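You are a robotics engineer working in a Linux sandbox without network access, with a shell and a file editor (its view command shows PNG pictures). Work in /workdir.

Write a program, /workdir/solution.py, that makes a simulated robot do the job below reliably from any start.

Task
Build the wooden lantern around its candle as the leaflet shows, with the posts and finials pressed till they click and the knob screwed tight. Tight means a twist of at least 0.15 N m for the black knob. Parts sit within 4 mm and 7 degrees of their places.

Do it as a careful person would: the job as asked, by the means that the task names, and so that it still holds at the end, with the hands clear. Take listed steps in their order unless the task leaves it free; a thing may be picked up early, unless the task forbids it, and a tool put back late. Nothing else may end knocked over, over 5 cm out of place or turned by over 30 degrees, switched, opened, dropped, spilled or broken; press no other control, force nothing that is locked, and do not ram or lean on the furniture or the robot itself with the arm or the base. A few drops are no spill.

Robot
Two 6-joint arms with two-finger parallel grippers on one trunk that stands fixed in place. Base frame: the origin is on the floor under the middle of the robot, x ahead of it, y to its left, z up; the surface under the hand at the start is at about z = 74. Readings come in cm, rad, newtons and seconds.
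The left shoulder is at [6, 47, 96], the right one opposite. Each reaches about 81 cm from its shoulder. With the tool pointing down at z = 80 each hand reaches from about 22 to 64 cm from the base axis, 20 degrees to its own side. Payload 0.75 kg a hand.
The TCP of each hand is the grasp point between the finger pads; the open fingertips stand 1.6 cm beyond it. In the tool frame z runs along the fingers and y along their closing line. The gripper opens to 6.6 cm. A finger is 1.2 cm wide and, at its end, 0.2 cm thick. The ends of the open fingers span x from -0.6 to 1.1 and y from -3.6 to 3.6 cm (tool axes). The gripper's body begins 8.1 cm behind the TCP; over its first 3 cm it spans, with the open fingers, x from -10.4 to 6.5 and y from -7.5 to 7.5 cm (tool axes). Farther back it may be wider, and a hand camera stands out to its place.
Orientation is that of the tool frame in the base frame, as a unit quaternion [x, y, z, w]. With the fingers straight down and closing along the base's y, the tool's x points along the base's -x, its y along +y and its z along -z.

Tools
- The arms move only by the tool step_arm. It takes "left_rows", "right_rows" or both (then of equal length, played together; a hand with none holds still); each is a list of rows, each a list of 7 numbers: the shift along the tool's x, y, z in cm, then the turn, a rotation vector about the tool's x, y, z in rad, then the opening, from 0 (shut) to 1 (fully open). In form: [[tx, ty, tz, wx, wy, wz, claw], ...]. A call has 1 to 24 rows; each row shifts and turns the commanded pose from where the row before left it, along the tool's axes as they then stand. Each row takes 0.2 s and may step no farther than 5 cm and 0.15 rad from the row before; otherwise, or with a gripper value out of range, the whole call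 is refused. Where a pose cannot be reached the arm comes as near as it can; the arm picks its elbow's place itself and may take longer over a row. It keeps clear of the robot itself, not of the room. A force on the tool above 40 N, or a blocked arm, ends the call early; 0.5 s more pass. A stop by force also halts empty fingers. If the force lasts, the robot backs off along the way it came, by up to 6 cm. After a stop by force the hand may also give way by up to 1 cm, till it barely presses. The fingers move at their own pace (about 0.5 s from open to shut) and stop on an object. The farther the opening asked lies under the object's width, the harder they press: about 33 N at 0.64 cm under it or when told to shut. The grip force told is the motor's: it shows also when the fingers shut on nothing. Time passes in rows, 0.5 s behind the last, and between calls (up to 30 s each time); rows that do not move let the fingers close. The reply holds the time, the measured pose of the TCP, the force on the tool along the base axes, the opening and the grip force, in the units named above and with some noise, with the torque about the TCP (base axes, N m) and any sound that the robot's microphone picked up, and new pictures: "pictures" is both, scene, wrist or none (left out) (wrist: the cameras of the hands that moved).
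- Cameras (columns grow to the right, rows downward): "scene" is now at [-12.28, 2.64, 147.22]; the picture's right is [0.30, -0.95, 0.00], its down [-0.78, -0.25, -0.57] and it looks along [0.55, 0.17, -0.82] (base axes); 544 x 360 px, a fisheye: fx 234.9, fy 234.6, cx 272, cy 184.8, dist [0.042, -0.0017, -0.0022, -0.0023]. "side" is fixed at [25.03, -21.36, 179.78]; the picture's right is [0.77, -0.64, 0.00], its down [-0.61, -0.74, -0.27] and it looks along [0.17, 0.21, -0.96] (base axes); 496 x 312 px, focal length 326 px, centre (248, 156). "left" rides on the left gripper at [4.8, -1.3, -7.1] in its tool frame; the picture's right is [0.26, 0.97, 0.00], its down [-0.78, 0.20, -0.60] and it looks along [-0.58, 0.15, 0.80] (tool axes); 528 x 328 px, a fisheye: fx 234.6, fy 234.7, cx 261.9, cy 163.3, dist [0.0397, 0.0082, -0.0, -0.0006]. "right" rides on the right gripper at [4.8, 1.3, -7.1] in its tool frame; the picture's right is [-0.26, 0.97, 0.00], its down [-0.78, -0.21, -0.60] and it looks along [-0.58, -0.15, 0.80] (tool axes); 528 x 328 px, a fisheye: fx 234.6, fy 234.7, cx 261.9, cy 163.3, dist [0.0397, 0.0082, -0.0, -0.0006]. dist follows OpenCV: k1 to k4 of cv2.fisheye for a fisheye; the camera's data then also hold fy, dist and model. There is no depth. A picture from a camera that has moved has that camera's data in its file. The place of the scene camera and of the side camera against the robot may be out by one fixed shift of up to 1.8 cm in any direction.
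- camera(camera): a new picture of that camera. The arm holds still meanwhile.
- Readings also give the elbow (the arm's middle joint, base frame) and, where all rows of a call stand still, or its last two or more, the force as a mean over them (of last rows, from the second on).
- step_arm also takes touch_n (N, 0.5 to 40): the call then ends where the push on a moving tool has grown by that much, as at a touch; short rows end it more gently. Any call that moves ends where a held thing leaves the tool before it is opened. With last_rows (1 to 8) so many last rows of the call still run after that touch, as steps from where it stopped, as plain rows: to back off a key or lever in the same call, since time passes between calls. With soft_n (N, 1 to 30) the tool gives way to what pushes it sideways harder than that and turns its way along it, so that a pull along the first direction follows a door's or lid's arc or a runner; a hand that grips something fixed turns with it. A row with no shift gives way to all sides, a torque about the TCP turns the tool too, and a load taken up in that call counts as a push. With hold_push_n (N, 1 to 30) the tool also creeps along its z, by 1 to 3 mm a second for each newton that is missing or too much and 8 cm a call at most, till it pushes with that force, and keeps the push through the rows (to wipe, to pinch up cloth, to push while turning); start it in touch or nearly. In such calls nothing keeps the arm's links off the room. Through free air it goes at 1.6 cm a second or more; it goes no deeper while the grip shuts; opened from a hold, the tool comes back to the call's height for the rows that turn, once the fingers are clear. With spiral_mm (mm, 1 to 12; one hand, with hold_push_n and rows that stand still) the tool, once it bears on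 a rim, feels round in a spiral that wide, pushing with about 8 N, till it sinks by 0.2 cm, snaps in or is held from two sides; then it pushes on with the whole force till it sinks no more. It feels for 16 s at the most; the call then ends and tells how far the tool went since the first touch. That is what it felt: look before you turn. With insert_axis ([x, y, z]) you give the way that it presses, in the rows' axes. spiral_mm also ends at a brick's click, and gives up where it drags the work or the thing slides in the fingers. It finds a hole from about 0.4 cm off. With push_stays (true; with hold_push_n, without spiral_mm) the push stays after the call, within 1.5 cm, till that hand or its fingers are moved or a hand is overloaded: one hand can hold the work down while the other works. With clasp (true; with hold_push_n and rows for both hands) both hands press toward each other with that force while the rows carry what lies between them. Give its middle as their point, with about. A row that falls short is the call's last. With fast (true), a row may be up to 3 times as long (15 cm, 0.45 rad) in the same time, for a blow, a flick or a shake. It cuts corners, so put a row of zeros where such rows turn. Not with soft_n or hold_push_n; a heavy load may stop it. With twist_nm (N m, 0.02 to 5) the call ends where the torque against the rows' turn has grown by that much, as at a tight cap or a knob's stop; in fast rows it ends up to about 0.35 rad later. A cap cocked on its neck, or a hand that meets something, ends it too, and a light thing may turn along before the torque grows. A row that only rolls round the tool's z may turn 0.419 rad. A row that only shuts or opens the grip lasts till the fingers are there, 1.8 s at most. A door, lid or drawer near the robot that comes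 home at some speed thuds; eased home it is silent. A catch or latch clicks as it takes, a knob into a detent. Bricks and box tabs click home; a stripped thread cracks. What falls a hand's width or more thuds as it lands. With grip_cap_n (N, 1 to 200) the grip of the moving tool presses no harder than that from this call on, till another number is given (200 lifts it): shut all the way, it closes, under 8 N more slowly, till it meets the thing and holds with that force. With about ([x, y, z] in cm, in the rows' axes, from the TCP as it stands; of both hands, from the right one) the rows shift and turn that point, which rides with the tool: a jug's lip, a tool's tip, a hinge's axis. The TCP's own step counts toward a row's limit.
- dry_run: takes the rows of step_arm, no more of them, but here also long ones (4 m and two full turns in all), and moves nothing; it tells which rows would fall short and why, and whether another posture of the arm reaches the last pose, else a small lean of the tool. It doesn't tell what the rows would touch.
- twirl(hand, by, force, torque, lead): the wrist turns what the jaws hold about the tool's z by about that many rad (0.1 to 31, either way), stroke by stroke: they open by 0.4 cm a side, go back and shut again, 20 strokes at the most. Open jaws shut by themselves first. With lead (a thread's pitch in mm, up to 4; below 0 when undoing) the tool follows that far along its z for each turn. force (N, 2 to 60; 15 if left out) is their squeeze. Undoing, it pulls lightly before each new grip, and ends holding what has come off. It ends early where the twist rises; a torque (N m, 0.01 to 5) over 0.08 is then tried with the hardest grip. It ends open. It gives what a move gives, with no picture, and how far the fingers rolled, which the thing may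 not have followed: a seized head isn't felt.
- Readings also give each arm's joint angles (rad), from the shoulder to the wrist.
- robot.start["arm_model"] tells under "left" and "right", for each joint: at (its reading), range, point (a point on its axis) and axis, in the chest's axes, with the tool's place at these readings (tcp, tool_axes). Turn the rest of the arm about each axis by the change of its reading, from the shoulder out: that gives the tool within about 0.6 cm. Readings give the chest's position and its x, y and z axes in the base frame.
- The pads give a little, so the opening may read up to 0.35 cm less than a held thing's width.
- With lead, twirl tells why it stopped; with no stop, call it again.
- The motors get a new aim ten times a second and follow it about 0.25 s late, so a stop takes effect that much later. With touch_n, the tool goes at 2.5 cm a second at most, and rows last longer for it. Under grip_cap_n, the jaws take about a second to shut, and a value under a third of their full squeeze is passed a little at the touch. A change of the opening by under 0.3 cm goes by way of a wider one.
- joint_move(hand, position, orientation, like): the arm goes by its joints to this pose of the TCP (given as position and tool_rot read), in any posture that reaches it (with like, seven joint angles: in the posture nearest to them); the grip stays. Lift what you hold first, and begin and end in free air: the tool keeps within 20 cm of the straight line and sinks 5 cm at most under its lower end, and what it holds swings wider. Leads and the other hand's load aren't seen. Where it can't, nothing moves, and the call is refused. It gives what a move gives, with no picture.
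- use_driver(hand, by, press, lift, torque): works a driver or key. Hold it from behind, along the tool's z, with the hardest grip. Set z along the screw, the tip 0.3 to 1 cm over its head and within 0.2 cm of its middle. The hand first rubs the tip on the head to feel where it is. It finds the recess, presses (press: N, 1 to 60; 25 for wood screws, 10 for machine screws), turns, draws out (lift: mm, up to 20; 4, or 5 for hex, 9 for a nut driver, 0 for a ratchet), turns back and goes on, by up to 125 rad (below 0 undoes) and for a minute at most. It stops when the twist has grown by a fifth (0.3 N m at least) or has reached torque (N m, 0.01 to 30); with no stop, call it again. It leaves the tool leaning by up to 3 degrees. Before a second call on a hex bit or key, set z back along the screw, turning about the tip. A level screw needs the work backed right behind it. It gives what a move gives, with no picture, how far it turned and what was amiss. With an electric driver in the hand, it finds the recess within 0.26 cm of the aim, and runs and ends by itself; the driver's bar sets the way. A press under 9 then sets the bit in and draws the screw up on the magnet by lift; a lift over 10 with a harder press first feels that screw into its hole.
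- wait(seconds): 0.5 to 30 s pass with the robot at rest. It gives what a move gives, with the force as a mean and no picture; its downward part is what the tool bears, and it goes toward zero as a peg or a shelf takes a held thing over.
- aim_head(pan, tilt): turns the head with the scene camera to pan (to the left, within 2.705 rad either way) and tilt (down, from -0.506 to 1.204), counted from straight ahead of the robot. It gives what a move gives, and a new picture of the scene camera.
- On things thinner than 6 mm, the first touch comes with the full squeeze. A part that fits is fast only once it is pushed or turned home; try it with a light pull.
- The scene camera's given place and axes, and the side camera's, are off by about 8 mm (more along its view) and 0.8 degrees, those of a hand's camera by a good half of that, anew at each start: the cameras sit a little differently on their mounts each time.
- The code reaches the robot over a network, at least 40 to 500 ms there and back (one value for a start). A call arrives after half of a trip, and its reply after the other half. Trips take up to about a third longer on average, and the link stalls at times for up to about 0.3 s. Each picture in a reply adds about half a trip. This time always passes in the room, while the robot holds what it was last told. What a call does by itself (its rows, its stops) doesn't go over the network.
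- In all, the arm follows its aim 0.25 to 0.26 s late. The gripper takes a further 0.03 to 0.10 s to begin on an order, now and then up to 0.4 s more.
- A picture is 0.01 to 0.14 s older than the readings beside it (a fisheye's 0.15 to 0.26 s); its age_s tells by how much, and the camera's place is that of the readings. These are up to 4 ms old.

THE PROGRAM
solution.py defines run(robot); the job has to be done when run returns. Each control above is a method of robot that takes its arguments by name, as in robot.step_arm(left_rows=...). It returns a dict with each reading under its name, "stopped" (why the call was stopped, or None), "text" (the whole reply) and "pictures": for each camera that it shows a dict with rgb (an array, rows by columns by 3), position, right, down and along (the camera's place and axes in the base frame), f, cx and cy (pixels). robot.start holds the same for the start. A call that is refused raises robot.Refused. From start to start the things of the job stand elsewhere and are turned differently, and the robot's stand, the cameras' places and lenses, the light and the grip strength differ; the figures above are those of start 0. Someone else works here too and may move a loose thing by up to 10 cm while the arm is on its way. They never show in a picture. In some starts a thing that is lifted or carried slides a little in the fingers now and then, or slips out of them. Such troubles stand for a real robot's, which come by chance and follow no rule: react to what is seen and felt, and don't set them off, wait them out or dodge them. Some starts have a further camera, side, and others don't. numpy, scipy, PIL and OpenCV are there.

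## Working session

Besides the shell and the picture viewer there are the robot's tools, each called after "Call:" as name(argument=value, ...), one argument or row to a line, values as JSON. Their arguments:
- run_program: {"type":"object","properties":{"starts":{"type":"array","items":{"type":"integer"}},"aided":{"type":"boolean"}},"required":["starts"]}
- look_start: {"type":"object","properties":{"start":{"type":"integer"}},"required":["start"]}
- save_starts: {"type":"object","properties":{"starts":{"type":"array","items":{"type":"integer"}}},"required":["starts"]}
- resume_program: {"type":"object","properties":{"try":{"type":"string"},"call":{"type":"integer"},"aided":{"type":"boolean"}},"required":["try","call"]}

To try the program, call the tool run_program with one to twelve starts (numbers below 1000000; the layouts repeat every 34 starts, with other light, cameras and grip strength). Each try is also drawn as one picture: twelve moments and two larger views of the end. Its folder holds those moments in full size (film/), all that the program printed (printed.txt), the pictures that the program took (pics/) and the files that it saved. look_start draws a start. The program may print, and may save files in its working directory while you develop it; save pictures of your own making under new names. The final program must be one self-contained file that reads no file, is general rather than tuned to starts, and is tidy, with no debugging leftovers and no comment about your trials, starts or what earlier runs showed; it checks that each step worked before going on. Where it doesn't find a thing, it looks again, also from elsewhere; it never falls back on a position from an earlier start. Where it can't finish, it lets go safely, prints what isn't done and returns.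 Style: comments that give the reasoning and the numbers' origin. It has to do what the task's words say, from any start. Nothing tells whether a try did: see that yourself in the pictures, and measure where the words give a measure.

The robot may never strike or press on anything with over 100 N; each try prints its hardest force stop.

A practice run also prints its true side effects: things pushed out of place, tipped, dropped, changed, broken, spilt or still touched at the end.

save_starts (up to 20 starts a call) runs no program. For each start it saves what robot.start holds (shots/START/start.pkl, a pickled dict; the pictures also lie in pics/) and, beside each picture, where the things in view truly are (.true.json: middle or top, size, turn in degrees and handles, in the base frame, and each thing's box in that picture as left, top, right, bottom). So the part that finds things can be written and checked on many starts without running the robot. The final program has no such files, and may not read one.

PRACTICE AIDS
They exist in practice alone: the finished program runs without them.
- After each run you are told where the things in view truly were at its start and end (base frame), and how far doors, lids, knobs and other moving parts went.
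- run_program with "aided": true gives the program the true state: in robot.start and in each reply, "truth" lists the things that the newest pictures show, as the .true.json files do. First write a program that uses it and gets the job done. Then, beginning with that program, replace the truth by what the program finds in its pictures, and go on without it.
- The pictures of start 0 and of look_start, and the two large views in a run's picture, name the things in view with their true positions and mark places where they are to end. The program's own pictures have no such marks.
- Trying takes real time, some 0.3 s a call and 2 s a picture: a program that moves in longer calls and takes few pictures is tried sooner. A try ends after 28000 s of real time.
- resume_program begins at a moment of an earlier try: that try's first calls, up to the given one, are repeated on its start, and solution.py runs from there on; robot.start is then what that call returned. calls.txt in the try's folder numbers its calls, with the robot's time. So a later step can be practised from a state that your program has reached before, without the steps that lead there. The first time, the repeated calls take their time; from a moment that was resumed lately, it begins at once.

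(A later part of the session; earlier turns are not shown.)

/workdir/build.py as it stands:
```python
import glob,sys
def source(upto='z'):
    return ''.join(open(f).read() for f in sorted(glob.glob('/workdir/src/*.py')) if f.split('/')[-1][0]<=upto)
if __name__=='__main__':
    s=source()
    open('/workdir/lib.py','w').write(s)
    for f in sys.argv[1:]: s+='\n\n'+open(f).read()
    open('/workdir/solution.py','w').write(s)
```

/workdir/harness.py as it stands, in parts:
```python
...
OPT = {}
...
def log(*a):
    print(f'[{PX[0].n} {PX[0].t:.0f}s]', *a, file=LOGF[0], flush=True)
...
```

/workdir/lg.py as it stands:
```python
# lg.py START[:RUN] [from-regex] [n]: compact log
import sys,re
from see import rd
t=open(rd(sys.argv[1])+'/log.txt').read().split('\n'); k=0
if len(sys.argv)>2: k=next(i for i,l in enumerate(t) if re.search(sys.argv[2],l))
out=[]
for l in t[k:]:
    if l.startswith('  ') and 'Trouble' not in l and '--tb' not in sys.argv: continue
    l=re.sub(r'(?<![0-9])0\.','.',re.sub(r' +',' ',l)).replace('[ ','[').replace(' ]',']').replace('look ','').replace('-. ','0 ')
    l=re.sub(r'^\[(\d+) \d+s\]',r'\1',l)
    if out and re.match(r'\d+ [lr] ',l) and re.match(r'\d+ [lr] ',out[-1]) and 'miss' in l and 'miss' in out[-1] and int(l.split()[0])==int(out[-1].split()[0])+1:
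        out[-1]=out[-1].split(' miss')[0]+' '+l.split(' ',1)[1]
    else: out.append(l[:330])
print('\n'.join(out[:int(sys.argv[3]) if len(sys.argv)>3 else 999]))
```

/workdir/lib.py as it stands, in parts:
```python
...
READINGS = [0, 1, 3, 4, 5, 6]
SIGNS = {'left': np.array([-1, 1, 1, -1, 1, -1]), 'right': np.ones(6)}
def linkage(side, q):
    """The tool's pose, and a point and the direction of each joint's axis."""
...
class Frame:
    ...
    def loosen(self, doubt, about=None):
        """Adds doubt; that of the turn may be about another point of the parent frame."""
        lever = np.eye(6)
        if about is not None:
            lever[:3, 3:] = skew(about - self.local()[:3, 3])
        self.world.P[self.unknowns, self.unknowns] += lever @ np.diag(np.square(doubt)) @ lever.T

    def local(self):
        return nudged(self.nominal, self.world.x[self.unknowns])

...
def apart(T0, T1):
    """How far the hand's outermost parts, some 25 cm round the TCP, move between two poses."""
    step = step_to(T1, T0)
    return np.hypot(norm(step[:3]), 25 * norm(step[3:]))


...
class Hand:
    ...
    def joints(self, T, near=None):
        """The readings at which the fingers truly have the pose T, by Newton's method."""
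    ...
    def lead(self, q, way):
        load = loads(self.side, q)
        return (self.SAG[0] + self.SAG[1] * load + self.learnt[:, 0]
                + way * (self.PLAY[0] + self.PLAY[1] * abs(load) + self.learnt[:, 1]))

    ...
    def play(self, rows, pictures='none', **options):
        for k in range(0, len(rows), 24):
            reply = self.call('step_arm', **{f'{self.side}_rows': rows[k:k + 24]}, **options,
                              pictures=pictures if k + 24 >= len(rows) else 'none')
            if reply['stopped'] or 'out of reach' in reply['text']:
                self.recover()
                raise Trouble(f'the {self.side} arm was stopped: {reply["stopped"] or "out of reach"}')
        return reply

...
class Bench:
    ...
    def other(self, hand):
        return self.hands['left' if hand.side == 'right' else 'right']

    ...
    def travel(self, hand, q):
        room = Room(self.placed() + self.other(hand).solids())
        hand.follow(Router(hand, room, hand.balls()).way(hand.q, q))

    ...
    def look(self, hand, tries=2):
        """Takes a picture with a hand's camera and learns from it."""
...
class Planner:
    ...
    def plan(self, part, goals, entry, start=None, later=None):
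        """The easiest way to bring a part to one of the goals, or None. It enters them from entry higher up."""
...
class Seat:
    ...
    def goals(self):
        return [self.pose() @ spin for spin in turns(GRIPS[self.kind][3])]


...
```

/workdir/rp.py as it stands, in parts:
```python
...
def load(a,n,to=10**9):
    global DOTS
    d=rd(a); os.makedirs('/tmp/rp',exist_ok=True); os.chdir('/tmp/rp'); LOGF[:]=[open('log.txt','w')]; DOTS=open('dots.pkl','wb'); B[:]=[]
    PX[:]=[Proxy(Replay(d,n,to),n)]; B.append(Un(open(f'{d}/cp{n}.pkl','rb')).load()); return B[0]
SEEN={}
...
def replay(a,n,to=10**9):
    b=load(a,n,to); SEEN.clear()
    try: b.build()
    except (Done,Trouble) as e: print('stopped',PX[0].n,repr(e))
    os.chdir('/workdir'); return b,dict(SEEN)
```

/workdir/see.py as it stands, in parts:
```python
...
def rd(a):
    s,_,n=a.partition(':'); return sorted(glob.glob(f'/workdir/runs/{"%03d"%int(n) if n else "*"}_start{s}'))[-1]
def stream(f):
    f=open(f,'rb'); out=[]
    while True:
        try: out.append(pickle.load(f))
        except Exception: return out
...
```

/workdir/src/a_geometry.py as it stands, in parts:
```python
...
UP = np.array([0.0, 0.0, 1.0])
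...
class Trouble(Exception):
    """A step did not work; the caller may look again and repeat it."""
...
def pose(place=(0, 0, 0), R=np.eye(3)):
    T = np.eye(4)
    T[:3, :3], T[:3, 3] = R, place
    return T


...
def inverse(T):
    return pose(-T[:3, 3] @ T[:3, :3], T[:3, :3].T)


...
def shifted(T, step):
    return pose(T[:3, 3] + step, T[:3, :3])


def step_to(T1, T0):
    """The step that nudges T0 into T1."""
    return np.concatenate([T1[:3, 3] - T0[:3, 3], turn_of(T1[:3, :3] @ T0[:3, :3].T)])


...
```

View /workdir/v/a.png

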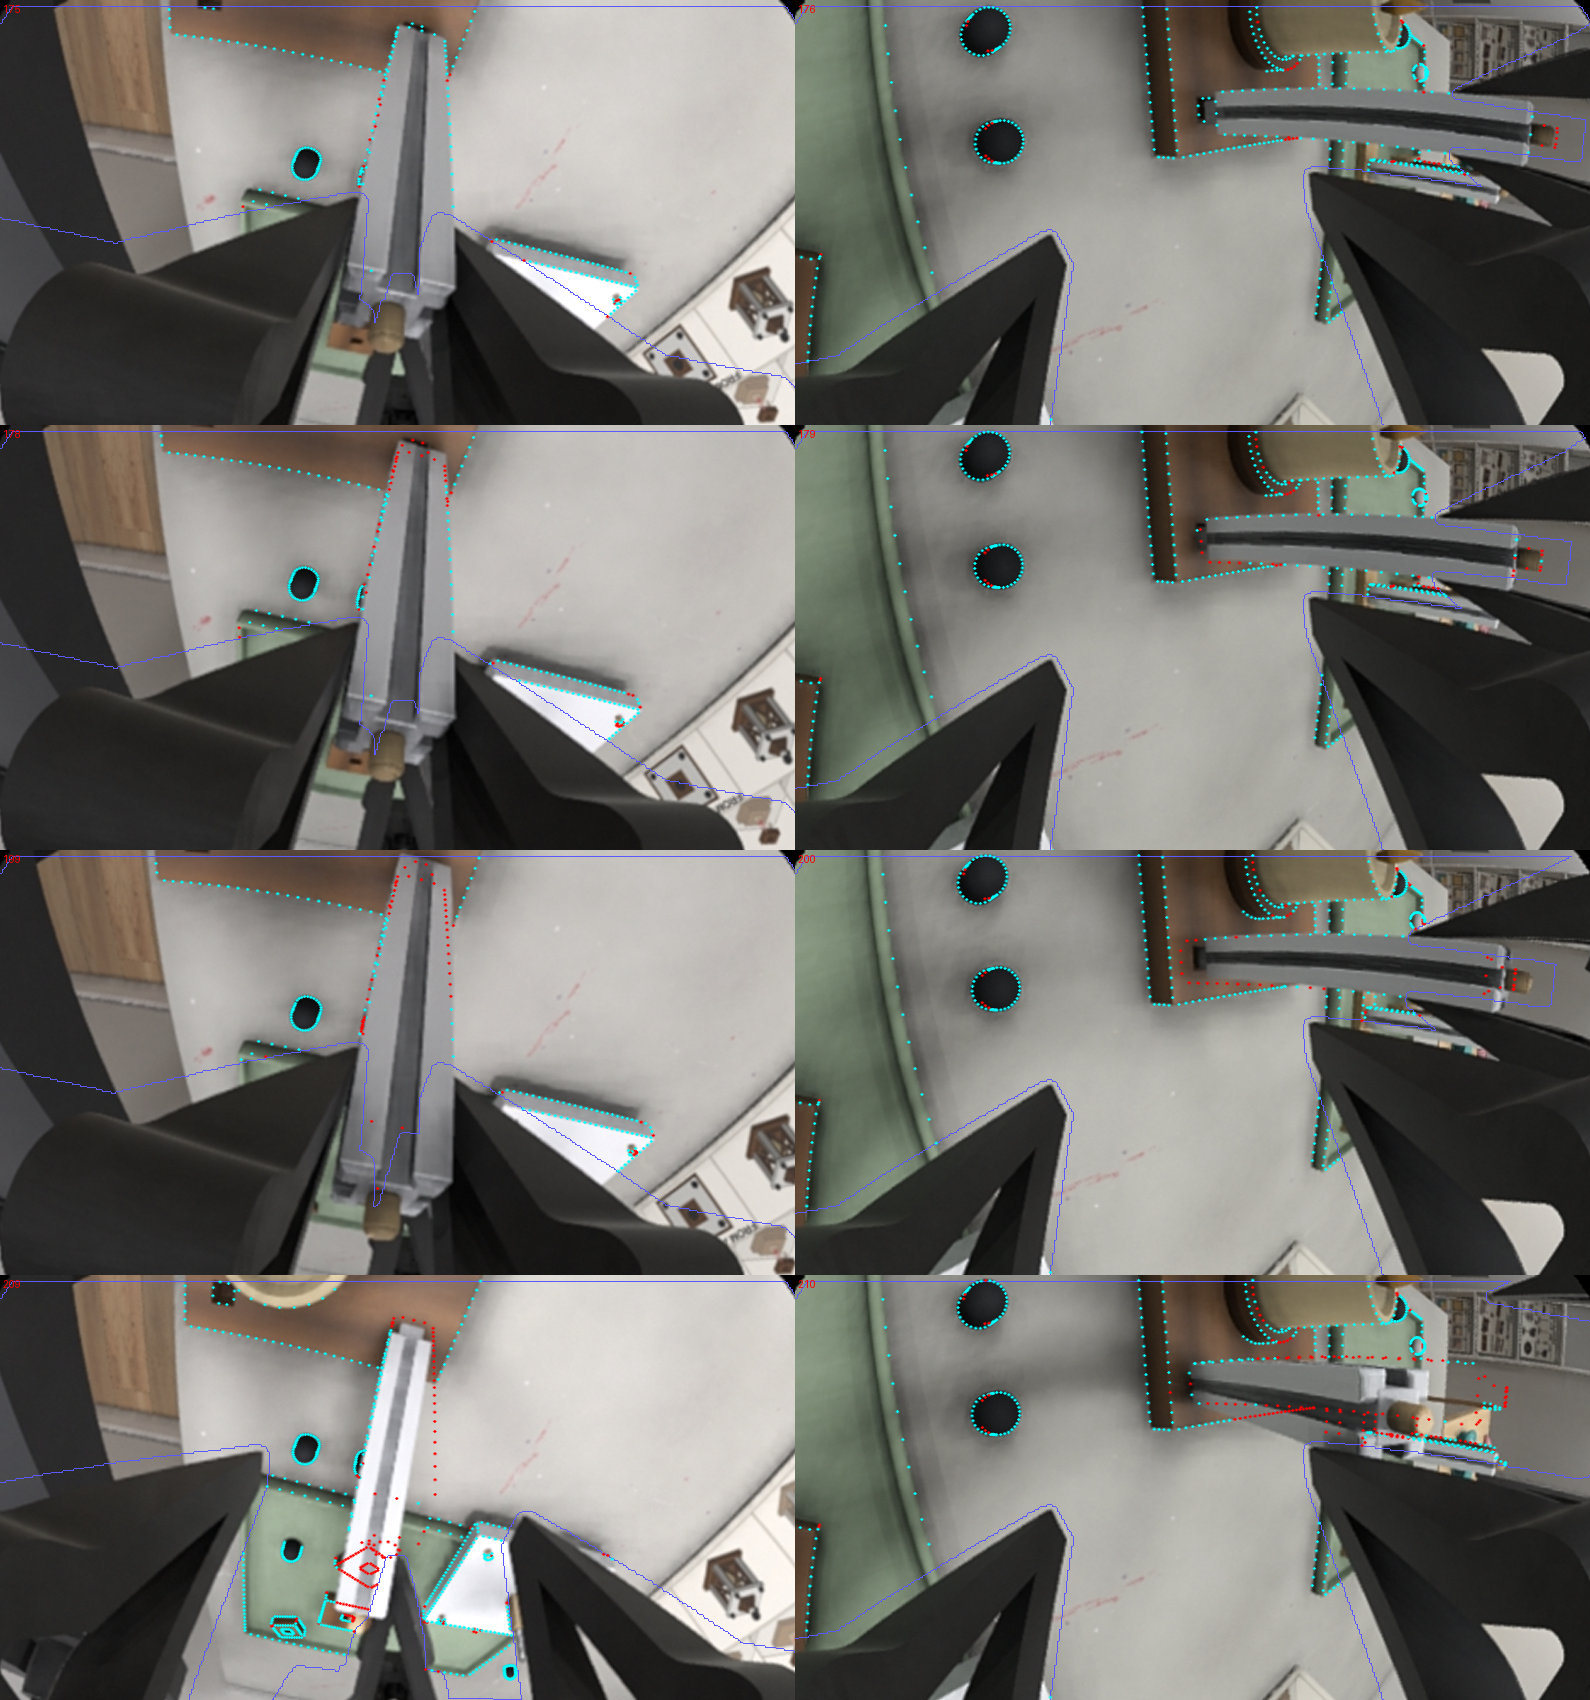

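```bash
cd /workdir; export OMP_NUM_THREADS=1 OPENBLAS_NUM_THREADS=1; python lg.py 36 '===== post' 200 | grep -v ' off ' | sed 's/ LOW.*//; s/post //g; s/step_arm//; s/the left tool went since the first touch/spiral/' | cut -c1-170 | head -120
```

```text
183 ===== cpu 59
183 plan left cost .4 tilt .30 lean .00 [47.53 23.19 74.5] -> [40.01 -1.17 74.91] q [.21 .82 -.89] [.19 1.16 -.95]
192 shut 1.9
194 l .88 .80/53 inhand [-.1 0 -.79]
196 l .91 .83/53 r .83 .69/40 miss [-.09 -.12 2.51] [2. 2. 17.] inhand [-.1 -.03 -.7]
199 l .90 .83/53 r .83 .58/44 miss [-.11 .01 1.53] [5. 4. 5.] inhand [-.1 -.02 -.59]
202 l .89 .79/53 r .85 .65/47 miss [.1 .15 1.47] [2. 1. 2.] inhand [-.1 -.03 -.59]
205 l .89 .85/53 r .83 .62/44 miss [-.02 .07 1.56] [-1. 2. 4.] inhand [-.1 -.04 -.62]
207 lower to .40: above .65
208 l .85 .50/53 r .84 .56/49 miss [.17 -.12 1.06] [-6. -6. 2.] inhand [-.08 -.05 -.54]
210 !  ['spiral: [-.06, .02, -1.17]', 'heard: snap', 'stopped in row 2 (left hand): it sank and bears again, or is held from two sides; the commanded pose is now the meas
211 l .86 .62/50 r .84 .61/49 miss [.28 -.08 -.12] [-3. -20. 4.] inhand [-.07 -.05 -.43]
213 lower to -.10: above -.03
214 press 10 [5.1, -8.4, 9.9] z 87.83 gap 1.9
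215 press 18 [5.9, -8.8, 16.8] z 87.85 gap 1.9
216 press 26 [5.8, -11.2, 23.3] z 87.65 gap 1.91
217 press 0 [5.1, -7.2, -3.0] z 87.83 gap 1.9
221 l .91 .93/54 
222 r .86 .80/50 
222 ===== cpu 67
222 plan left cost .0 tilt .00 lean .00 [52.75 23.65 74.49] -> [42.31 8.41 74.9] q [-.05 1.26 2.54] [-.05 1.3 2.47]
236 shut 1.93
238 l .87 .65/44 inhand [-.03 -.02 -.43]
240 l .85 .78/44 r .85 .81/57 miss [.14 -.03 2.82] [1. -3. .] inhand [. -.09 -.48]
243 l .85 .78/54 r .85 .79/57 miss [.13 0 1.65] [0 -4. .] inhand [.02 -.11 -.44]
246 l .88 .83/54 r .87 .80/57 miss [.09 .03 1.56] [1. -3. .] inhand [.02 -.11 -.43]
248 lower to .40: above .07
249 !  ['heard: snap']
249 lower to -.10: above .11
250 press 10 [1.8, -.5, 13.3] z 87.78 gap 1.92
251 press 18 [4.9, -5.2, 22.6] z 87.67 gap 1.93
252 press 26 [1.2, -2.5, 23.5] z 87.25 gap 1.95
253 press 0 [7.3, -6.9, 1.1] z 87.22 gap 1.93
257 l .90 .89/61 
258 r .85 .72/81 
258 ===== cpu 74
258 plan left cost .1 tilt .15 lean .00 [57.94 24.12 74.49] -> [30.34 .88 74.9] q [.03 1.2 -.59] [.08 1.15 -1.03]
270 shut 1.93
272 l .84 .82/48 inhand [-.04 .03 -.05]
275 l .89 .84/48 r .81 .93/58 miss [.1 .18 2.74] [3. -14. 2.] inhand [-.01 .01 .06]
278 l .88 .77/48 r .79 .93/58 miss [.17 -.01 1.58] [-3. -9. 2.] inhand [-.01 -.01 .06]
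281 l .86 .82/48 r .79 .86/58 miss [.05 -.03 1.54] [-1. . 3.] inhand [-.01 -.02 .05]
283 lower to .40: above .70
284 l .85 .43/48 r .74 .34/58 miss [.61 -.27 1.14] [-6. -19. 3.] inhand [. -.03 .09]
286 !  ['spiral: [.84, -.1, -.13]']
287 l .82 .37/48 r .74 .22/59 miss [1.5 -.47 1.02] [-13. -21. 13.] inhand [.01 -.03 .1]
290 l .81 .39/48 r .74 .17/59 miss [.65 -.55 1.17] [-2. -17. 4.] inhand [.01 -.03 .12]
293 l .85 .37/48 r .74 .22/59 miss [-.45 -.02 1.] [13. 2. 1.] inhand [.01 -.03 .13]
296 l .84 .37/48 r .73 .24/59 miss [-.56 .05 1.] [8. 5. 1.] inhand [.01 -.03 .15]
299 l .84 .39/48 r .74 .20/59 miss [-.54 .01 1.26] [7. 7. 1.] inhand [.02 -.04 .18]
301 lower to .40: above .47
302 l .81 .35/48 r .70 .17/59 miss [.32 -.13 .86] [-2. -7. 17.] inhand [.02 -.04 .19]
304 !  ['spiral: [-1.01, -.05, -.12]']
305 l .81 .37/48 r .77 .22/59 miss [-.65 .12 .72] [19. -8. 28.] inhand [.02 -.04 .19]
307 lower to -.10: above .75
308 press 10 [2.5, -3.3, 21.8] z 88.38 gap 1.92
309 press 18 [3.0, -5.8, 22.0] z 87.40 gap 1.96
310 press 26 [-.9, -.4, 1.3] z 82.90 gap 1.94
311 press 0 [1.8, -3.5, .5] z 82.54 gap 1.94
312 !  ['heard: thud, thud']
313 !  ['heard: thud']
315 l .80 .00/67 
316 r .73 .02/58 
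316 ===== cpu 88
316 plan left cost .4 tilt .45 lean .00 [63.07 24.52 74.48] -> [32.53 10.58 74.91] q [.22 .89 -.69] [.24 1.56 -2.54]
330 shut 1.93
332 l .89 .72/43 inhand [-.03 .02 -.64]
335 l .87 .80/42 r .76 .87/45 miss [-.49 -.04 2.55] [9. 9. -6.] inhand [-.08 . -1.46]
338 l .87 .87/58 r .75 .86/35 miss [-.26 . 1.31] [0 7. -4.] inhand [-.06 -.02 -1.3]
341 l .88 .86/58 r .72 .76/34 miss [-.03 -.26 1.35] [-8. . 1.] inhand [-.05 -.03 -1.22]
344 l .88 .82/58 r .72 .87/31 miss [-.07 .09 1.14] [1. 5. 1.] inhand [-.05 -.03 -1.22]
346 lower to .40: above .06
347 !  ['heard: snap']
347 lower to -.10: above .09
348 press 10 [3.1, -4.9, 16.4] z 87.56 gap 1.93
349 press 18 [5.5, -6.8, 23.9] z 87.49 gap 1.93
350 press 26 [4.0, -5.6, 25.6] z 87.08 gap 1.93
351 press 0 [2.0, -1.6, -2.1] z 87.16 gap 1.93
355 l .84 .90/60 
356 r .73 .93/48
356 ===== panel cpu 98
356 plan panel left cost .7 tilt .45 lean .00 [46.42 36.21 74.5] -> [41.19 3.57 75.99] q [.35 1.32 -2.32] [-.5 1.03 1.16]
365 shut .38
367 l .94 pane .96/28 inhand [.14 -.03 1.12]
370 l .80 pane .93/27 r .77 pane .83/66 miss [-.14 .06 14.59] [-6. 6. 1.] inhand [.05 .04 .13]
373 l .78 pane .93/29 r .75 pane .79/64 miss [.06 .18 13.16] [2. 0 1.] inhand [.02 .08 -.12]
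376 l .81 pane .97/29 r .75 pane .81/64 miss [-.11 .09 13.42] [3. 3. 3.] inhand [.03 .09 -.05]
379 l .82 pane .93/29 r .74 pane .82/64 miss [.05 -.07 13.53] [-2. -1. -1.] inhand [.02 .09 -.08]
381 lower to 12.32: above .59
382 l .78 pane .86/29 r .73 pane .70/63 miss [.09 -.15 12.93] [-14. -3. -3.] inhand [. .09 -.24]
384 !  ['spiral: [-.36, .1, -.51]']
385 l .75 pane .75/28 r .60 pane .42/61 miss [.2 -.43 12.44] [-41. -34. 4.] inhand [-.02 .11 -.37]
388 !  ['heard: pop', 'stops so far: 1, the hardest at 40 N', 'stopped in row 6 (left hand): the force on the tool passed its limit at 40 N (the readings are from after t
389 ! joint_move ['stops so far: 1, the hardest at 40 N']
389 Traceback (most recent call last):
 raise Trouble(f'the {self.side} arm was stopped: {reply["stopped"] or "out of reach"}')
<run_path>.Trouble: the left arm was stopped: stopped in row 6 (left hand): the force on the tool passed its limit at 40 N (the readings are from after the stop); the com

389 ===== end cpu 108
```

```bash
cd /workdir; export OMP_NUM_THREADS=1 OPENBLAS_NUM_THREADS=1; python see.py 36 379 380 382 383 385 386 --sc=1.7 --cols=2 --crop=30,0,498,250
```

```text
(no output)
```

View /workdir/v/a.png

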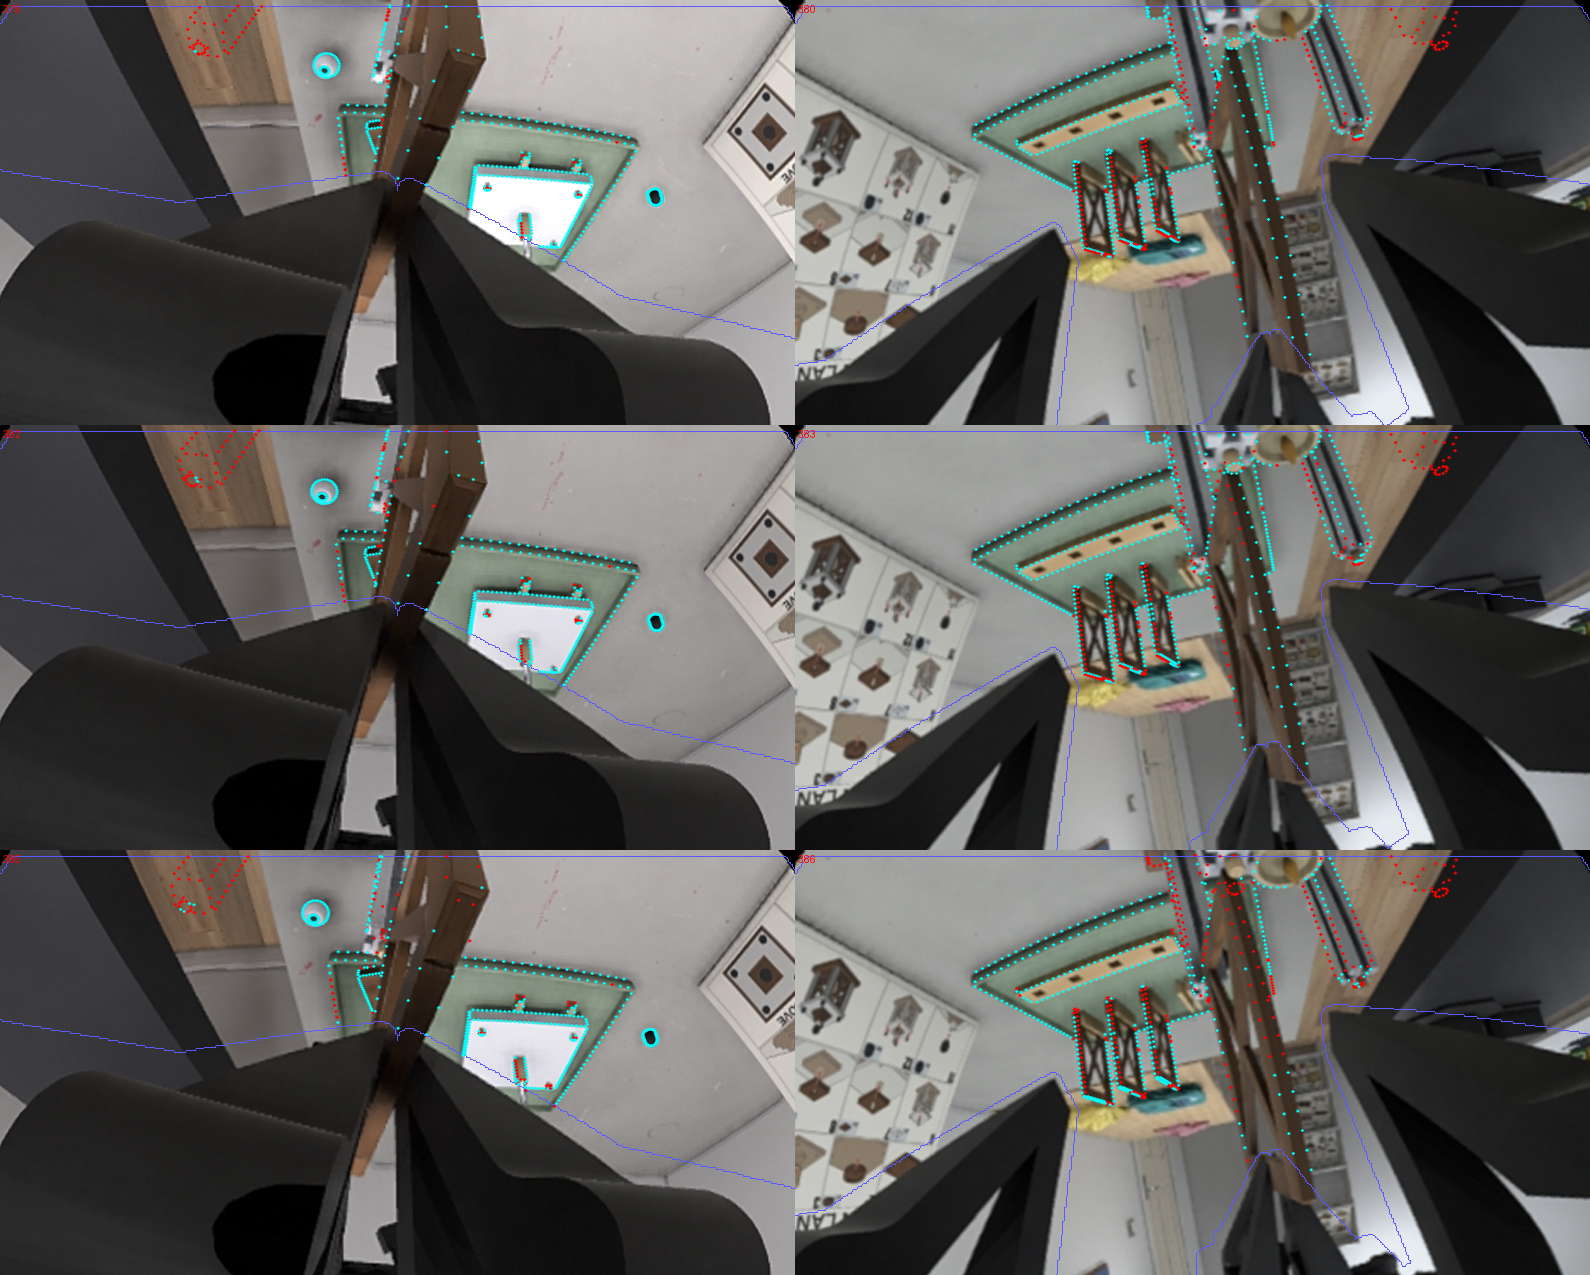

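```bash
cd /workdir; export OMP_NUM_THREADS=1 OPENBLAS_NUM_THREADS=1
cat > opt.py <<'EOF'
def exp(b):
    def fit(plan, seat):
        hand, part, bench = plan.hand, plan.part, b.bench
        H = seat.gates[0] + 1.3
        bench.travel(hand, hand.joints(shifted(plan.goal, (H + 1) * UP) @ inverse(part.local())))
        part.loosen([0.1, 0.02, 0.1, 0.004, 0.03, 0.006], about=np.zeros(3))
        def miss(tag, h=H):
            bench.look(hand); bench.look(bench.other(hand))
            goal = shifted(min(seat.goals(), key=lambda T: apart(T, part.pose())), h * UP)
            m = step_to(part.pose(), goal)
            log('X', tag, (m[:3] * 10).round(1), (m[3:] * 1000).round(), 'lag', ((hand.command - hand.q) * 1000).round(1), 'q', (hand.q / hand.TICK).round() % 100)
            return goal
        goal = miss('start'); 
        def approach(c, d, s, play, rise, extra, n):
            w = c - d * rise - s * (2 * play + extra); mid = c - d * rise - s * extra
            rows = hand.rows((hand.command + w) / 2) + hand.rows(w) + hand.rows(w) + hand.rows(mid)
            for k in range(1, n + 1): rows += hand.rows(c + (mid - c) * (1 - k / n) ** 1.5)
            hand.play(rows + hand.rows(c)); hand.way = s
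        q = hand.joints(goal @ inverse(part.local()), hand.q)
        d = hand.joints(shifted(hand.pose(q), -UP), q) - q; s = np.sign(d)
        play = (hand.lead(q, np.ones(6)) - hand.lead(q, -np.ones(6))) / 2
        log('X d', d * 1000, 'play', play * 1000)
        c = q + hand.lead(q, s)
        for rise, extra, n in ((0.6, 0.006, 6), (1.0, 0.015, 8)):
            for k in range(3):
                approach(c, d, s, play, rise, extra, n); goal = miss(f'same {rise} {extra}')
            for k in range(5):
                c = c + hand.joints(goal @ inverse(part.local()), hand.q) - hand.q
                approach(c, d, s, play, rise, extra, n); goal = miss('ilc')
            for k in range(2):
                for j in range(1, 4):
                    hand.play([r for t in (1 / 3, 2 / 3, 1) for r in hand.rows(c + d * 0.25 * (j - 1 + t))]); miss('down %d' % j, H - 0.25 * j)
                approach(c, d, s, play, rise, extra, n); goal = miss('back')
        raise Trouble('done')
    b.fit = fit
OPT.update(resume='/workdir/runs/015_start36/cp183.pkl', patch=exp)
EOF
python build.py harness.py; sed -i 's/    checkpoint(b, .end.); print/    b.__dict__.pop("fit", 0); checkpoint(b, "end"); print/; s/^hook(Builder, .step., checkpoint)/hook(Builder, "step", lambda b, *a: "fit" in b.__dict__ or checkpoint(b, *a))/' harness.py; python build.py harness.py; grep -n "checkpoint" harness.py | cut -c1-150
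```

```text
42:def checkpoint(b, name, *a):
65:hook(Builder, "step", lambda b, *a: "fit" in b.__dict__ or checkpoint(b, *a)); hook(Bench, 'look', None, looked); hook(Builder, 'watch', transferri
80:    b.__dict__.pop("fit", 0); checkpoint(b, "end"); print('calls', PX[0].n, 'pics', NPIC[0], 'cpu %.0f' % time.process_time(), 'left', len(b.todo))
```

Call:
resume_program(
  try="015_start36",
  call=183,
  aided=true,
)

```text
start 36: the program ran to its end; ended at 560 s after 110 calls; force stops 0; side effects: ln post0 is still touched; picture: runs/016_start36/film.png
truly, at the start (base frame, cm): lantern base middle [53.9, -1.3, 75.3], turned 23.0 degrees; candle dish middle [36.0, -36.9, 75.2], turned -161.0 degrees; battery candle middle [39.4, -29.5, 78.9], turned -95.0 degrees; cross panel middle [45.7, 35.9, 80.9], turned -85.0 degrees; cross panel middle [50.8, 36.3, 80.9], turned -85.0 degrees; cross panel middle [56.0, 36.8, 80.9], turned -85.0 degrees; cross panel middle [61.2, 37.2, 80.9], turned -85.0 degrees; roof plate middle [54.2, -27.6, 79.6], turned 94.0 degrees; large roof block middle [38.9, -19.6, 75.1], turned 14.0 degrees; medium roof block middle [34.9, -47.8, 74.6], turned 176.0 degrees; small roof block middle [47.7, -51.6, 74.6], turned -83.0 degrees; white bead middle [32.5, 12.5, 74.9], turned 45.0 degrees; corner post middle [46.8, 22.9, 82.0], turned -85.0 degrees; corner post middle [52.0, 23.4, 82.0], turned -85.0 degrees; corner post middle [57.1, 23.8, 82.0], turned -85.0 degrees; corner post middle [62.3, 24.2, 82.0], turned -85.0 degrees
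truly, at the end (base frame, cm): lantern base middle [35.6, 4.5, 75.3], turned -12.0 degrees; candle dish middle [35.6, 4.6, 76.7], turned 22.0 degrees; battery candle middle [35.6, 4.6, 81.2], turned 154.0 degrees; cross panel middle [45.7, 35.9, 80.9], turned -85.0 degrees; cross panel middle [50.8, 36.3, 80.9], turned -85.0 degrees; cross panel middle [56.0, 36.8, 80.9], turned -85.0 degrees; cross panel middle [61.2, 37.2, 80.9], turned -85.0 degrees; roof plate middle [54.2, -27.6, 79.6], turned 94.0 degrees; large roof block middle [38.9, -19.6, 75.1], turned 14.0 degrees; medium roof block middle [34.9, -47.8, 74.6], turned 176.0 degrees; small roof block middle [47.7, -51.6, 74.6], turned -83.0 degrees; white bead middle [31.8, -10.2, 74.9], turned -78.0 degrees; corner post middle [39.2, -1.3, 84.5], turned -105.0 degrees; corner post middle [52.0, 23.4, 82.0], turned -85.0 degrees; corner post middle [57.1, 23.8, 82.0], turned -85.0 degrees; corner post middle [62.3, 24.2, 82.0], turned -85.0 degrees
FAILED ['post'] Trouble('done')
calls 293 pics 70 cpu 34 left 9
```

```bash
cd /workdir; d=$(ls -d runs/* | tail -1); echo $d; grep ' X \|Error\|Trouble' $d/log.txt | sed 's/  */ /g; s/\[ /\[/g; s/^\[[0-9]* [0-9]*s\] X//'
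```

```text
runs/016_start36
 start [-3.2 -1.3 9.3] [-3. 11. 11.] lag [-2.2 -12.7 -4.1 6.2 -4.4 -1.5] q [35. 95. 95. 1. 35. 3.]
 d [-0.13 6.94 20.84 2.17 -27.2 -6.55] play [1.89 15.03 5. 1.88 2.62 4.97]
 same 0.6 0.006 [-0.1 -0.3 0.3] [-4. 5. 4.] lag [-6.1 -11.6 7.6 11.7 -9. -6.9] q [37. 96. 12. 5. 13. 8.]
 same 0.6 0.006 [-0.1 0.4 -0.2] [0. 5. 9.] lag [-4.1 -15.6 10.6 8.7 -13. -4.9] q [36. 99. 10. 7. 16. 7.]
 same 0.6 0.006 [-0.4 0.4 -0.8] [-3. 6. 10.] lag [-6.1 -11.6 2.6 11.7 -4. -4.9] q [37. 96. 16. 5. 10. 7.]
 ilc [-0.3 1.5 -1.5] [9. -1. -1.] lag [-4.3 -16.8 8.3 7.3 -11. -4.2] q [34. 99. 11. 12. 14. 10.]
 ilc [-0.5 -0.2 1.5] [-2. 3. -2.] lag [-5.3 -16.8 12.6 12.2 -15.9 -8.6] q [36. 96. 11. 5. 13. 14.]
 ilc [1.2 -1.7 0.5] [-6. -3. 7.] lag [-4.8 -17.6 14. 10.1 -12.9 -2.9] q [35. 97. 12. 10. 8. 7.]
 ilc [0.4 0.5 -0.3] [2. -1. -3.] lag [-5.1 -16.9 13.3 9.1 -12.2 -7.9] q [35. 96. 15. 10. 10. 15.]
 ilc [-0.1 0. -0.3] [1. 3. -1.] lag [-5.4 -19.9 16.1 12.1 -14.9 -11.5] q [35. 97. 14. 7. 11. 15.]
 down 1 [-0.8 0.3 0.2] [3. 3. 2.] lag [-4.4 -20.2 18.3 10.6 -17.7 -11.1] q [34. 99. 16. 8. 8. 14.]
 down 2 [-0.8 -0.1 0.5] [2. 3. 1.] lag [-4.4 -19.5 19.5 11.1 -17.5 -12.8] q [34. 99. 18. 8. 4. 14.]
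 down 3 [-0.6 -0.6 0.6] [2. 3. 4.] lag [-4.5 -21.7 22.7 11.7 -19.3 -12.4] q [34. 2. 20. 8. 1. 12.]
 back [0.2 -1. 0.3] [-1. 2. 13.] lag [-5.4 -21.9 23.1 10.1 -16.9 -4.5] q [35. 99. 9. 8. 12. 10.]
 down 1 [-0.4 -1. 0.1] [-1. 4. 14.] lag [-4.4 -21.2 21.3 10.6 -16.7 -4.1] q [34. 99. 14. 8. 8. 9.]
 down 2 [-0.2 -1.6 1.3] [-3. 3. 13.] lag [-4.4 -19.5 23.5 11.1 -16.5 -5.8] q [34. 99. 16. 8. 3. 9.]
 down 3 [-0.3 -1.7 0.7] [-2. 4. 14.] lag [-4.5 -21.7 24.7 11.7 -17.3 -5.4] q [34. 2. 18. 8. 99. 8.]
 back [0.6 0.3 0.3] [3. 4. 14.] lag [-5.4 -22.9 25.1 10.1 -19.9 -7.5] q [35. 99. 8. 8. 14. 12.]
 same 1.0 0.015 [1.1 -1.2 1. ] [-3. -0. 15.] lag [-5.4 -19.9 21.1 8.1 -12.9 -5.5] q [35. 97. 10. 10. 10. 11.]
 same 1.0 0.015 [0.7 -0.9 0.4] [-1. 2. 15.] lag [-5.4 -21.9 23.1 10.1 -14.9 -7.5] q [35. 99. 9. 8. 11. 12.]
 same 1.0 0.015 [0.6 -0.7 0.4] [-0. 4. 18.] lag [-5.4 -22.9 26.1 12.1 -17.9 -7.5] q [35. 99. 7. 7. 13. 12.]
 ilc [-0.4 0.4 -0.5] [1. 2. -3.] lag [-6.7 -23.2 25.2 13.7 -18.7 -12.3] q [35. 93. 22. 7. 3. 24.]
 ilc [0.1 -0.5 1.3] [-3. -6. 5.] lag [-4.4 -18.6 17.7 8.7 -13.1 -3.3] q [33. 90. 26. 12. 99. 16.]
 ilc [-0.5 1. -1.2] [4. 3. 3.] lag [-4.8 -21. 20.8 10.2 -17.4 -2.1] q [35. 95. 20. 7. 5. 22.]
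 ilc [0.4 -1.4 1.2] [-4. 2. -1.] lag [-7.3 -23.6 28.1 14. -19.4 -5.9] q [36. 94. 17. 5. 3. 25.]
 ilc [0.1 0.3 -0.8] [2. -7. -5.] lag [-4.1 -18.9 16.7 6.7 -10.2 -6.7] q [33. 90. 29. 13. 96. 23.]
 down 1 [-0.5 1. -1.4] [5. -5. -4.] lag [-4.1 -19.2 14.9 7.2 -12. -6.3] q [33. 92. 33. 13. 93. 22.]
 down 2 [-0.4 0. -0.8] [2. -7. -5.] lag [-2.1 -17.5 15.2 7.8 -8.8 -6. ] q [31. 92. 37. 13. 86. 20.]
 down 3 [-0.2 0.2 -0.6] [4. -7. -5.] lag [-2.1 -19.7 18.4 6.3 -13.5 -7.6] q [31. 94. 38. 14. 85. 20.]
 back [-1.1 1.9 -1.7] [8. 0. 1.] lag [-4.1 -22.9 22.7 10.7 -21.2 -6.7] q [33. 93. 25. 10. 3. 23.]
 down 1 [-0.7 0.1 -0.3] [4. -2. 2.] lag [-4.1 -23.2 27.9 11.2 -21. -4.3] q [33. 94. 25. 10. 99. 20.]
 down 2 [-1.1 -0.2 0.2] [4. -2. 0.] lag [-2.1 -22.5 27.2 11.8 -20.8 -6. ] q [31. 95. 29. 10. 94. 20.]
 down 3 [-0.9 -0.5 0.4] [4. -3. 0.] lag [-2.1 -22.7 29.4 10.3 -22.5 -6.6] q [31. 96. 31. 12. 91. 20.]
 back [-1.7 2.6 -3.2] [10. 5. 2.] lag [-6.1 -24.9 20.7 13.7 -21.2 -8.7] q [34. 94. 26. 8. 3. 24.]
<run_path>.Trouble: done
```

```bash
cd /workdir; export OMP_NUM_THREADS=1 OPENBLAS_NUM_THREADS=1; cat > t22.py <<'EOF'
from lib import *
from see import *
np.set_printoptions(precision=1,suppress=True,linewidth=200)
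L=stream(rd('36:16')+'/log.pkl')
for n,(name,k,r,ex) in enumerate(L):
    if name=='step_arm' and 'left_rows' in k and n>8:
        q=np.array(r['left_joint angles'])[READINGS]*SIGNS['left']
        nx=L[n+1][3] if n+1<len(L) else ex; c=ex['left'][0]
        T=pose(r['left_position'],Rotation.from_quat(r['left_tool_rot']).as_matrix()); e=step_to(T,linkage('left',c)[0]); e2=step_to(T,linkage('left',q)[0])
        print(n,len(k['left_rows']),e[:3]*10,e[3:]*1000,'|',e2[:3]*10,r['left_ft_force'])
print(L[20][2]['text']) ; print(np.array(L[21][1].get('left_rows',[]))*1000)
L=stream(rd('36:15')+'/log.pkl')
for n in range(0,len(L),30): print(n,L[n][3] and L[n][3]['left'][2].T.ravel()*1000)
EOF
python t22.py
```

```text
9 2 [-0.9  1.  -3.8] [ 4.8  8.5 -0.9] | [0.5 0.6 0.3] [1.0, -1.3, 5.0]
10 7 [ -4.2   2.9 -19.5] [21.7 40.4  4.4] | [-0.  -0.  -0.8] [0.7, -0.7, -4.3]
12 18 [-0.7  2.1 -9.4] [16.7 15.7  2.3] | [ 0.4 -0.  -0.2] [-5.1, 9.8, -2.8]
15 11 [ 0.7  1.  -5.5] [ 5.2 17.2  1.2] | [-0.2 -0.5 -0.6] [0.8, -0.8, 3.0]
18 11 [ 0.8  1.2 -5.8] [10.8 14.9  4. ] | [ 0.6 -0.2  0.5] [0.4, 0.4, 1.9]
21 11 [ 0.4  1.5 -6.7] [ 7.  17.2  3.4] | [-0.3 -0.1 -0.3] [1.5, -2.6, 1.3]
24 11 [ 0.3  2.  -8.2] [16.8 16.   3.7] | [-0.2  0.2 -0.4] [-5.2, 8.5, -0.2]
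27 11 [ 0.1  2.  -6.7] [14.  18.4  1.1] | [-0.1  0.4 -0.1] [-1.9, 2.7, 1.2]
30 11 [ 0.8  1.  -6.2] [ 8.8 16.2  6.7] | [0.1 0.1 0.3] [-0.3, 0.4, 1.2]
33 11 [ 1.4  1.4 -6.7] [ 9.2 14.5  0.5] | [ 0.4  0.3 -0.5] [-1.8, 3.3, 1.2]
36 11 [ 1.4  1.1 -6.5] [11.6 15.8 -2.7] | [0.7 0.2 0.7] [-1.4, 2.8, 1.2]
39 3 [ 0.6  0.9 -6.2] [13.5 18.  -0.7] | [0.1 0.  0.5] [-2.0, 2.3, 1.3]
42 3 [ 0.7  0.6 -6.2] [11.3 16.  -1.3] | [ 0.1  0.1 -0.3] [0.2, -1.3, 1.8]
45 3 [ 0.9  0.2 -5.9] [11.3 16.  -1.6] | [ 0.2 -0.1  0.3] [0.5, -0.8, 2.3]
48 11 [ 1.9  0.3 -6.3] [ 8.4 16.6  7.1] | [ 0.3  0.1 -0.2] [0.1, 1.0, 2.5]
51 3 [ 1.1  0.2 -6.3] [ 8.4 16.7  6.8] | [ 0.2  0.  -0.1] [-0.4, 0.6, 2.2]
54 3 [ 1.1 -0.2 -5.5] [ 6.5 14.8  4.3] | [-0.1  0.3 -1. ] [0.0, -1.3, 2.5]
57 3 [ 1.1 -0.3 -5.7] [ 6.5 14.8  4.1] | [-0.   0.2 -0.3] [0.5, -0.5, 2.5]
60 11 [ 2.1  0.9 -6.3] [12.8 16.2  3.7] | [ 0.6  0.6 -0.2] [-0.4, 0.3, 1.6]
63 13 [ 2.1 -0.1 -5.7] [ 6.5 12.4  2.9] | [-0.  -0.1 -0.4] [0.0, -0.2, 2.2]
66 13 [ 1.8  0.  -6.3] [ 8.7 14.2  3.1] | [ 0.   0.2 -0.3] [-0.8, 0.7, 2.1]
69 13 [ 2.2  0.1 -6.3] [ 8.6 16.6  5.1] | [ 0.7  0.5 -0.6] [-1.7, 3.5, 0.9]
72 13 [ 2.   0.2 -6.6] [ 9.5 18.4  0.1] | [ 0.3  0.  -0.3] [1.0, -2.0, 2.0]
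75 13 [ 1.4  0.2 -5.2] [ 6.4 12.8  7. ] | [0.2 0.  0.6] [0.2, -0.1, 2.6]
78 13 [ 1.3  0.9 -6.7] [11.5 16.9  7.3] | [ 0.3  0.4 -0.3] [-0.8, 3.3, 1.8]
81 13 [ 2.  -0.2 -5.2] [ 5.5 19.1  6.7] | [-0.3 -0.2  0.4] [0.4, -0.1, 2.4]
84 13 [ 1.3 -0.1 -6.1] [8.8 9.7 1.2] | [-0.2 -0.1 -0.1] [0.6, 0.4, 1.7]
87 3 [ 1.   0.2 -6.5] [10.9 11.5  1.1] | [-0.1 -0.5  0.4] [-1.8, 2.7, 1.1]
90 3 [ 1.1 -0.2 -6.3] [ 9.  11.7  0.6] | [ 0.7  0.5 -0.6] [1.7, -0.5, 2.7]
93 3 [ 0.9 -0.4 -5.7] [ 9.  11.7  0.3] | [ 0.4 -0.2  0.5] [-0.3, 1.7, 2.1]
96 13 [ 1.   0.8 -7.2] [15.4 19.4  3.7] | [ 0.5  0.2 -0.3] [-0.8, 0.7, 0.6]
99 3 [ 1.2 -0.4 -5.6] [ 8.8 15.8  4.6] | [ 0.1  0.2 -0.3] [0.6, -0.6, 2.0]
102 3 [ 0.9 -0.8 -5.2] [ 9.1 15.7  2.4] | [ 0.9  0.4 -0. ] [-0.4, -1.1, 2.4]
105 3 [ 0.8 -1.1 -5. ] [ 9.1 15.7  2.1] | [ 0.5  0.  -0.3] [0.5, 0.2, 2.2]
108 13 [ 0.6  0.9 -8.6] [15.8 21.3  1.7] | [-0.1 -0.5  0.3] [-2.8, 5.5, -0.2]
taken
[[ -639.2   -52.2 -1479.6    16.6   -10.1    -2.1     0. ]
 [ -625.9   -43.6 -1486.7    16.6   -10.2    -1.8     0. ]
 [    0.      0.      0.      0.      0.      0.      0. ]
 [  813.    227.3  1918.9   -26.8    20.4     1.      0. ]
 [  112.1   -21.3   247.7    -1.5    -0.1     0.6     0. ]
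 [  102.3   -18.8   223.6    -1.4    -0.      0.6     0. ]
 [   90.9   -16.2   196.8    -1.2    -0.      0.5     0. ]
 [   77.3   -13.4   165.9    -1.     -0.      0.5     0. ]
 [   60.    -10.2   128.     -0.8    -0.      0.4     0. ]
 [   32.9    -5.5    69.9    -0.4    -0.      0.2     0. ]
 [    0.      0.      0.      0.      0.      0.      0. ]]
0 None
30 [-1.   0.2  3.  -0.9 -0.9 -2.9  0.9 -1.8 -0.  -2.   0.6  0.8]
60 [ 0.4  0.   1.4  3.3 -1.9 -1.4  1.4 -1.9  0.2 -0.4  0.4  0.8]
90 [ 1.5 -2.5  3.5  4.1 -1.2 -2.2  0.7 -0.4 -0.2  0.3  0.9  2.1]
120 [ 0.6 -1.6  2.9  2.  -0.9 -0.8  1.3 -1.5 -0.3  1.2  0.5  2.6]
150 [ 2.6 -1.1  3.5 -2.1 -1.7  2.8  0.7 -1.4 -0.5  2.   0.7  3.7]
180 [ 2.2 -1.4  2.7 -3.5 -0.3  3.9  0.5 -1.2 -0.3  1.4  1.3  3.2]
210 [-1.3 -6.2 10.9  1.6 -5.2 -1.7  0.3 -0.6  0.3  2.7  2.   2.2]
240 [-1.7 10.5  8.9  8.8  2.6 -6.6  0.1  1.6 -0.6  3.2  1.3  2.4]
270 [-2.7 12.6  6.9 11.   2.6 -8.  -0.2 -0.1  1.5  5.   1.9  2.9]
300 [10.9  7.7  5.6  4.1  1.1  1.3  1.2  4.3  0.6  6.  -0.6  5.2]
330 [  9.7   2.5 -12.2   1.2   3.9   0.3   0.2   0.7   3.6   3.2   0.2   2.8]
360 [  9.9   1.2 -14.6   8.    4.1  -0.6   0.7   0.1   2.5   1.9   1.7   2.6]
```

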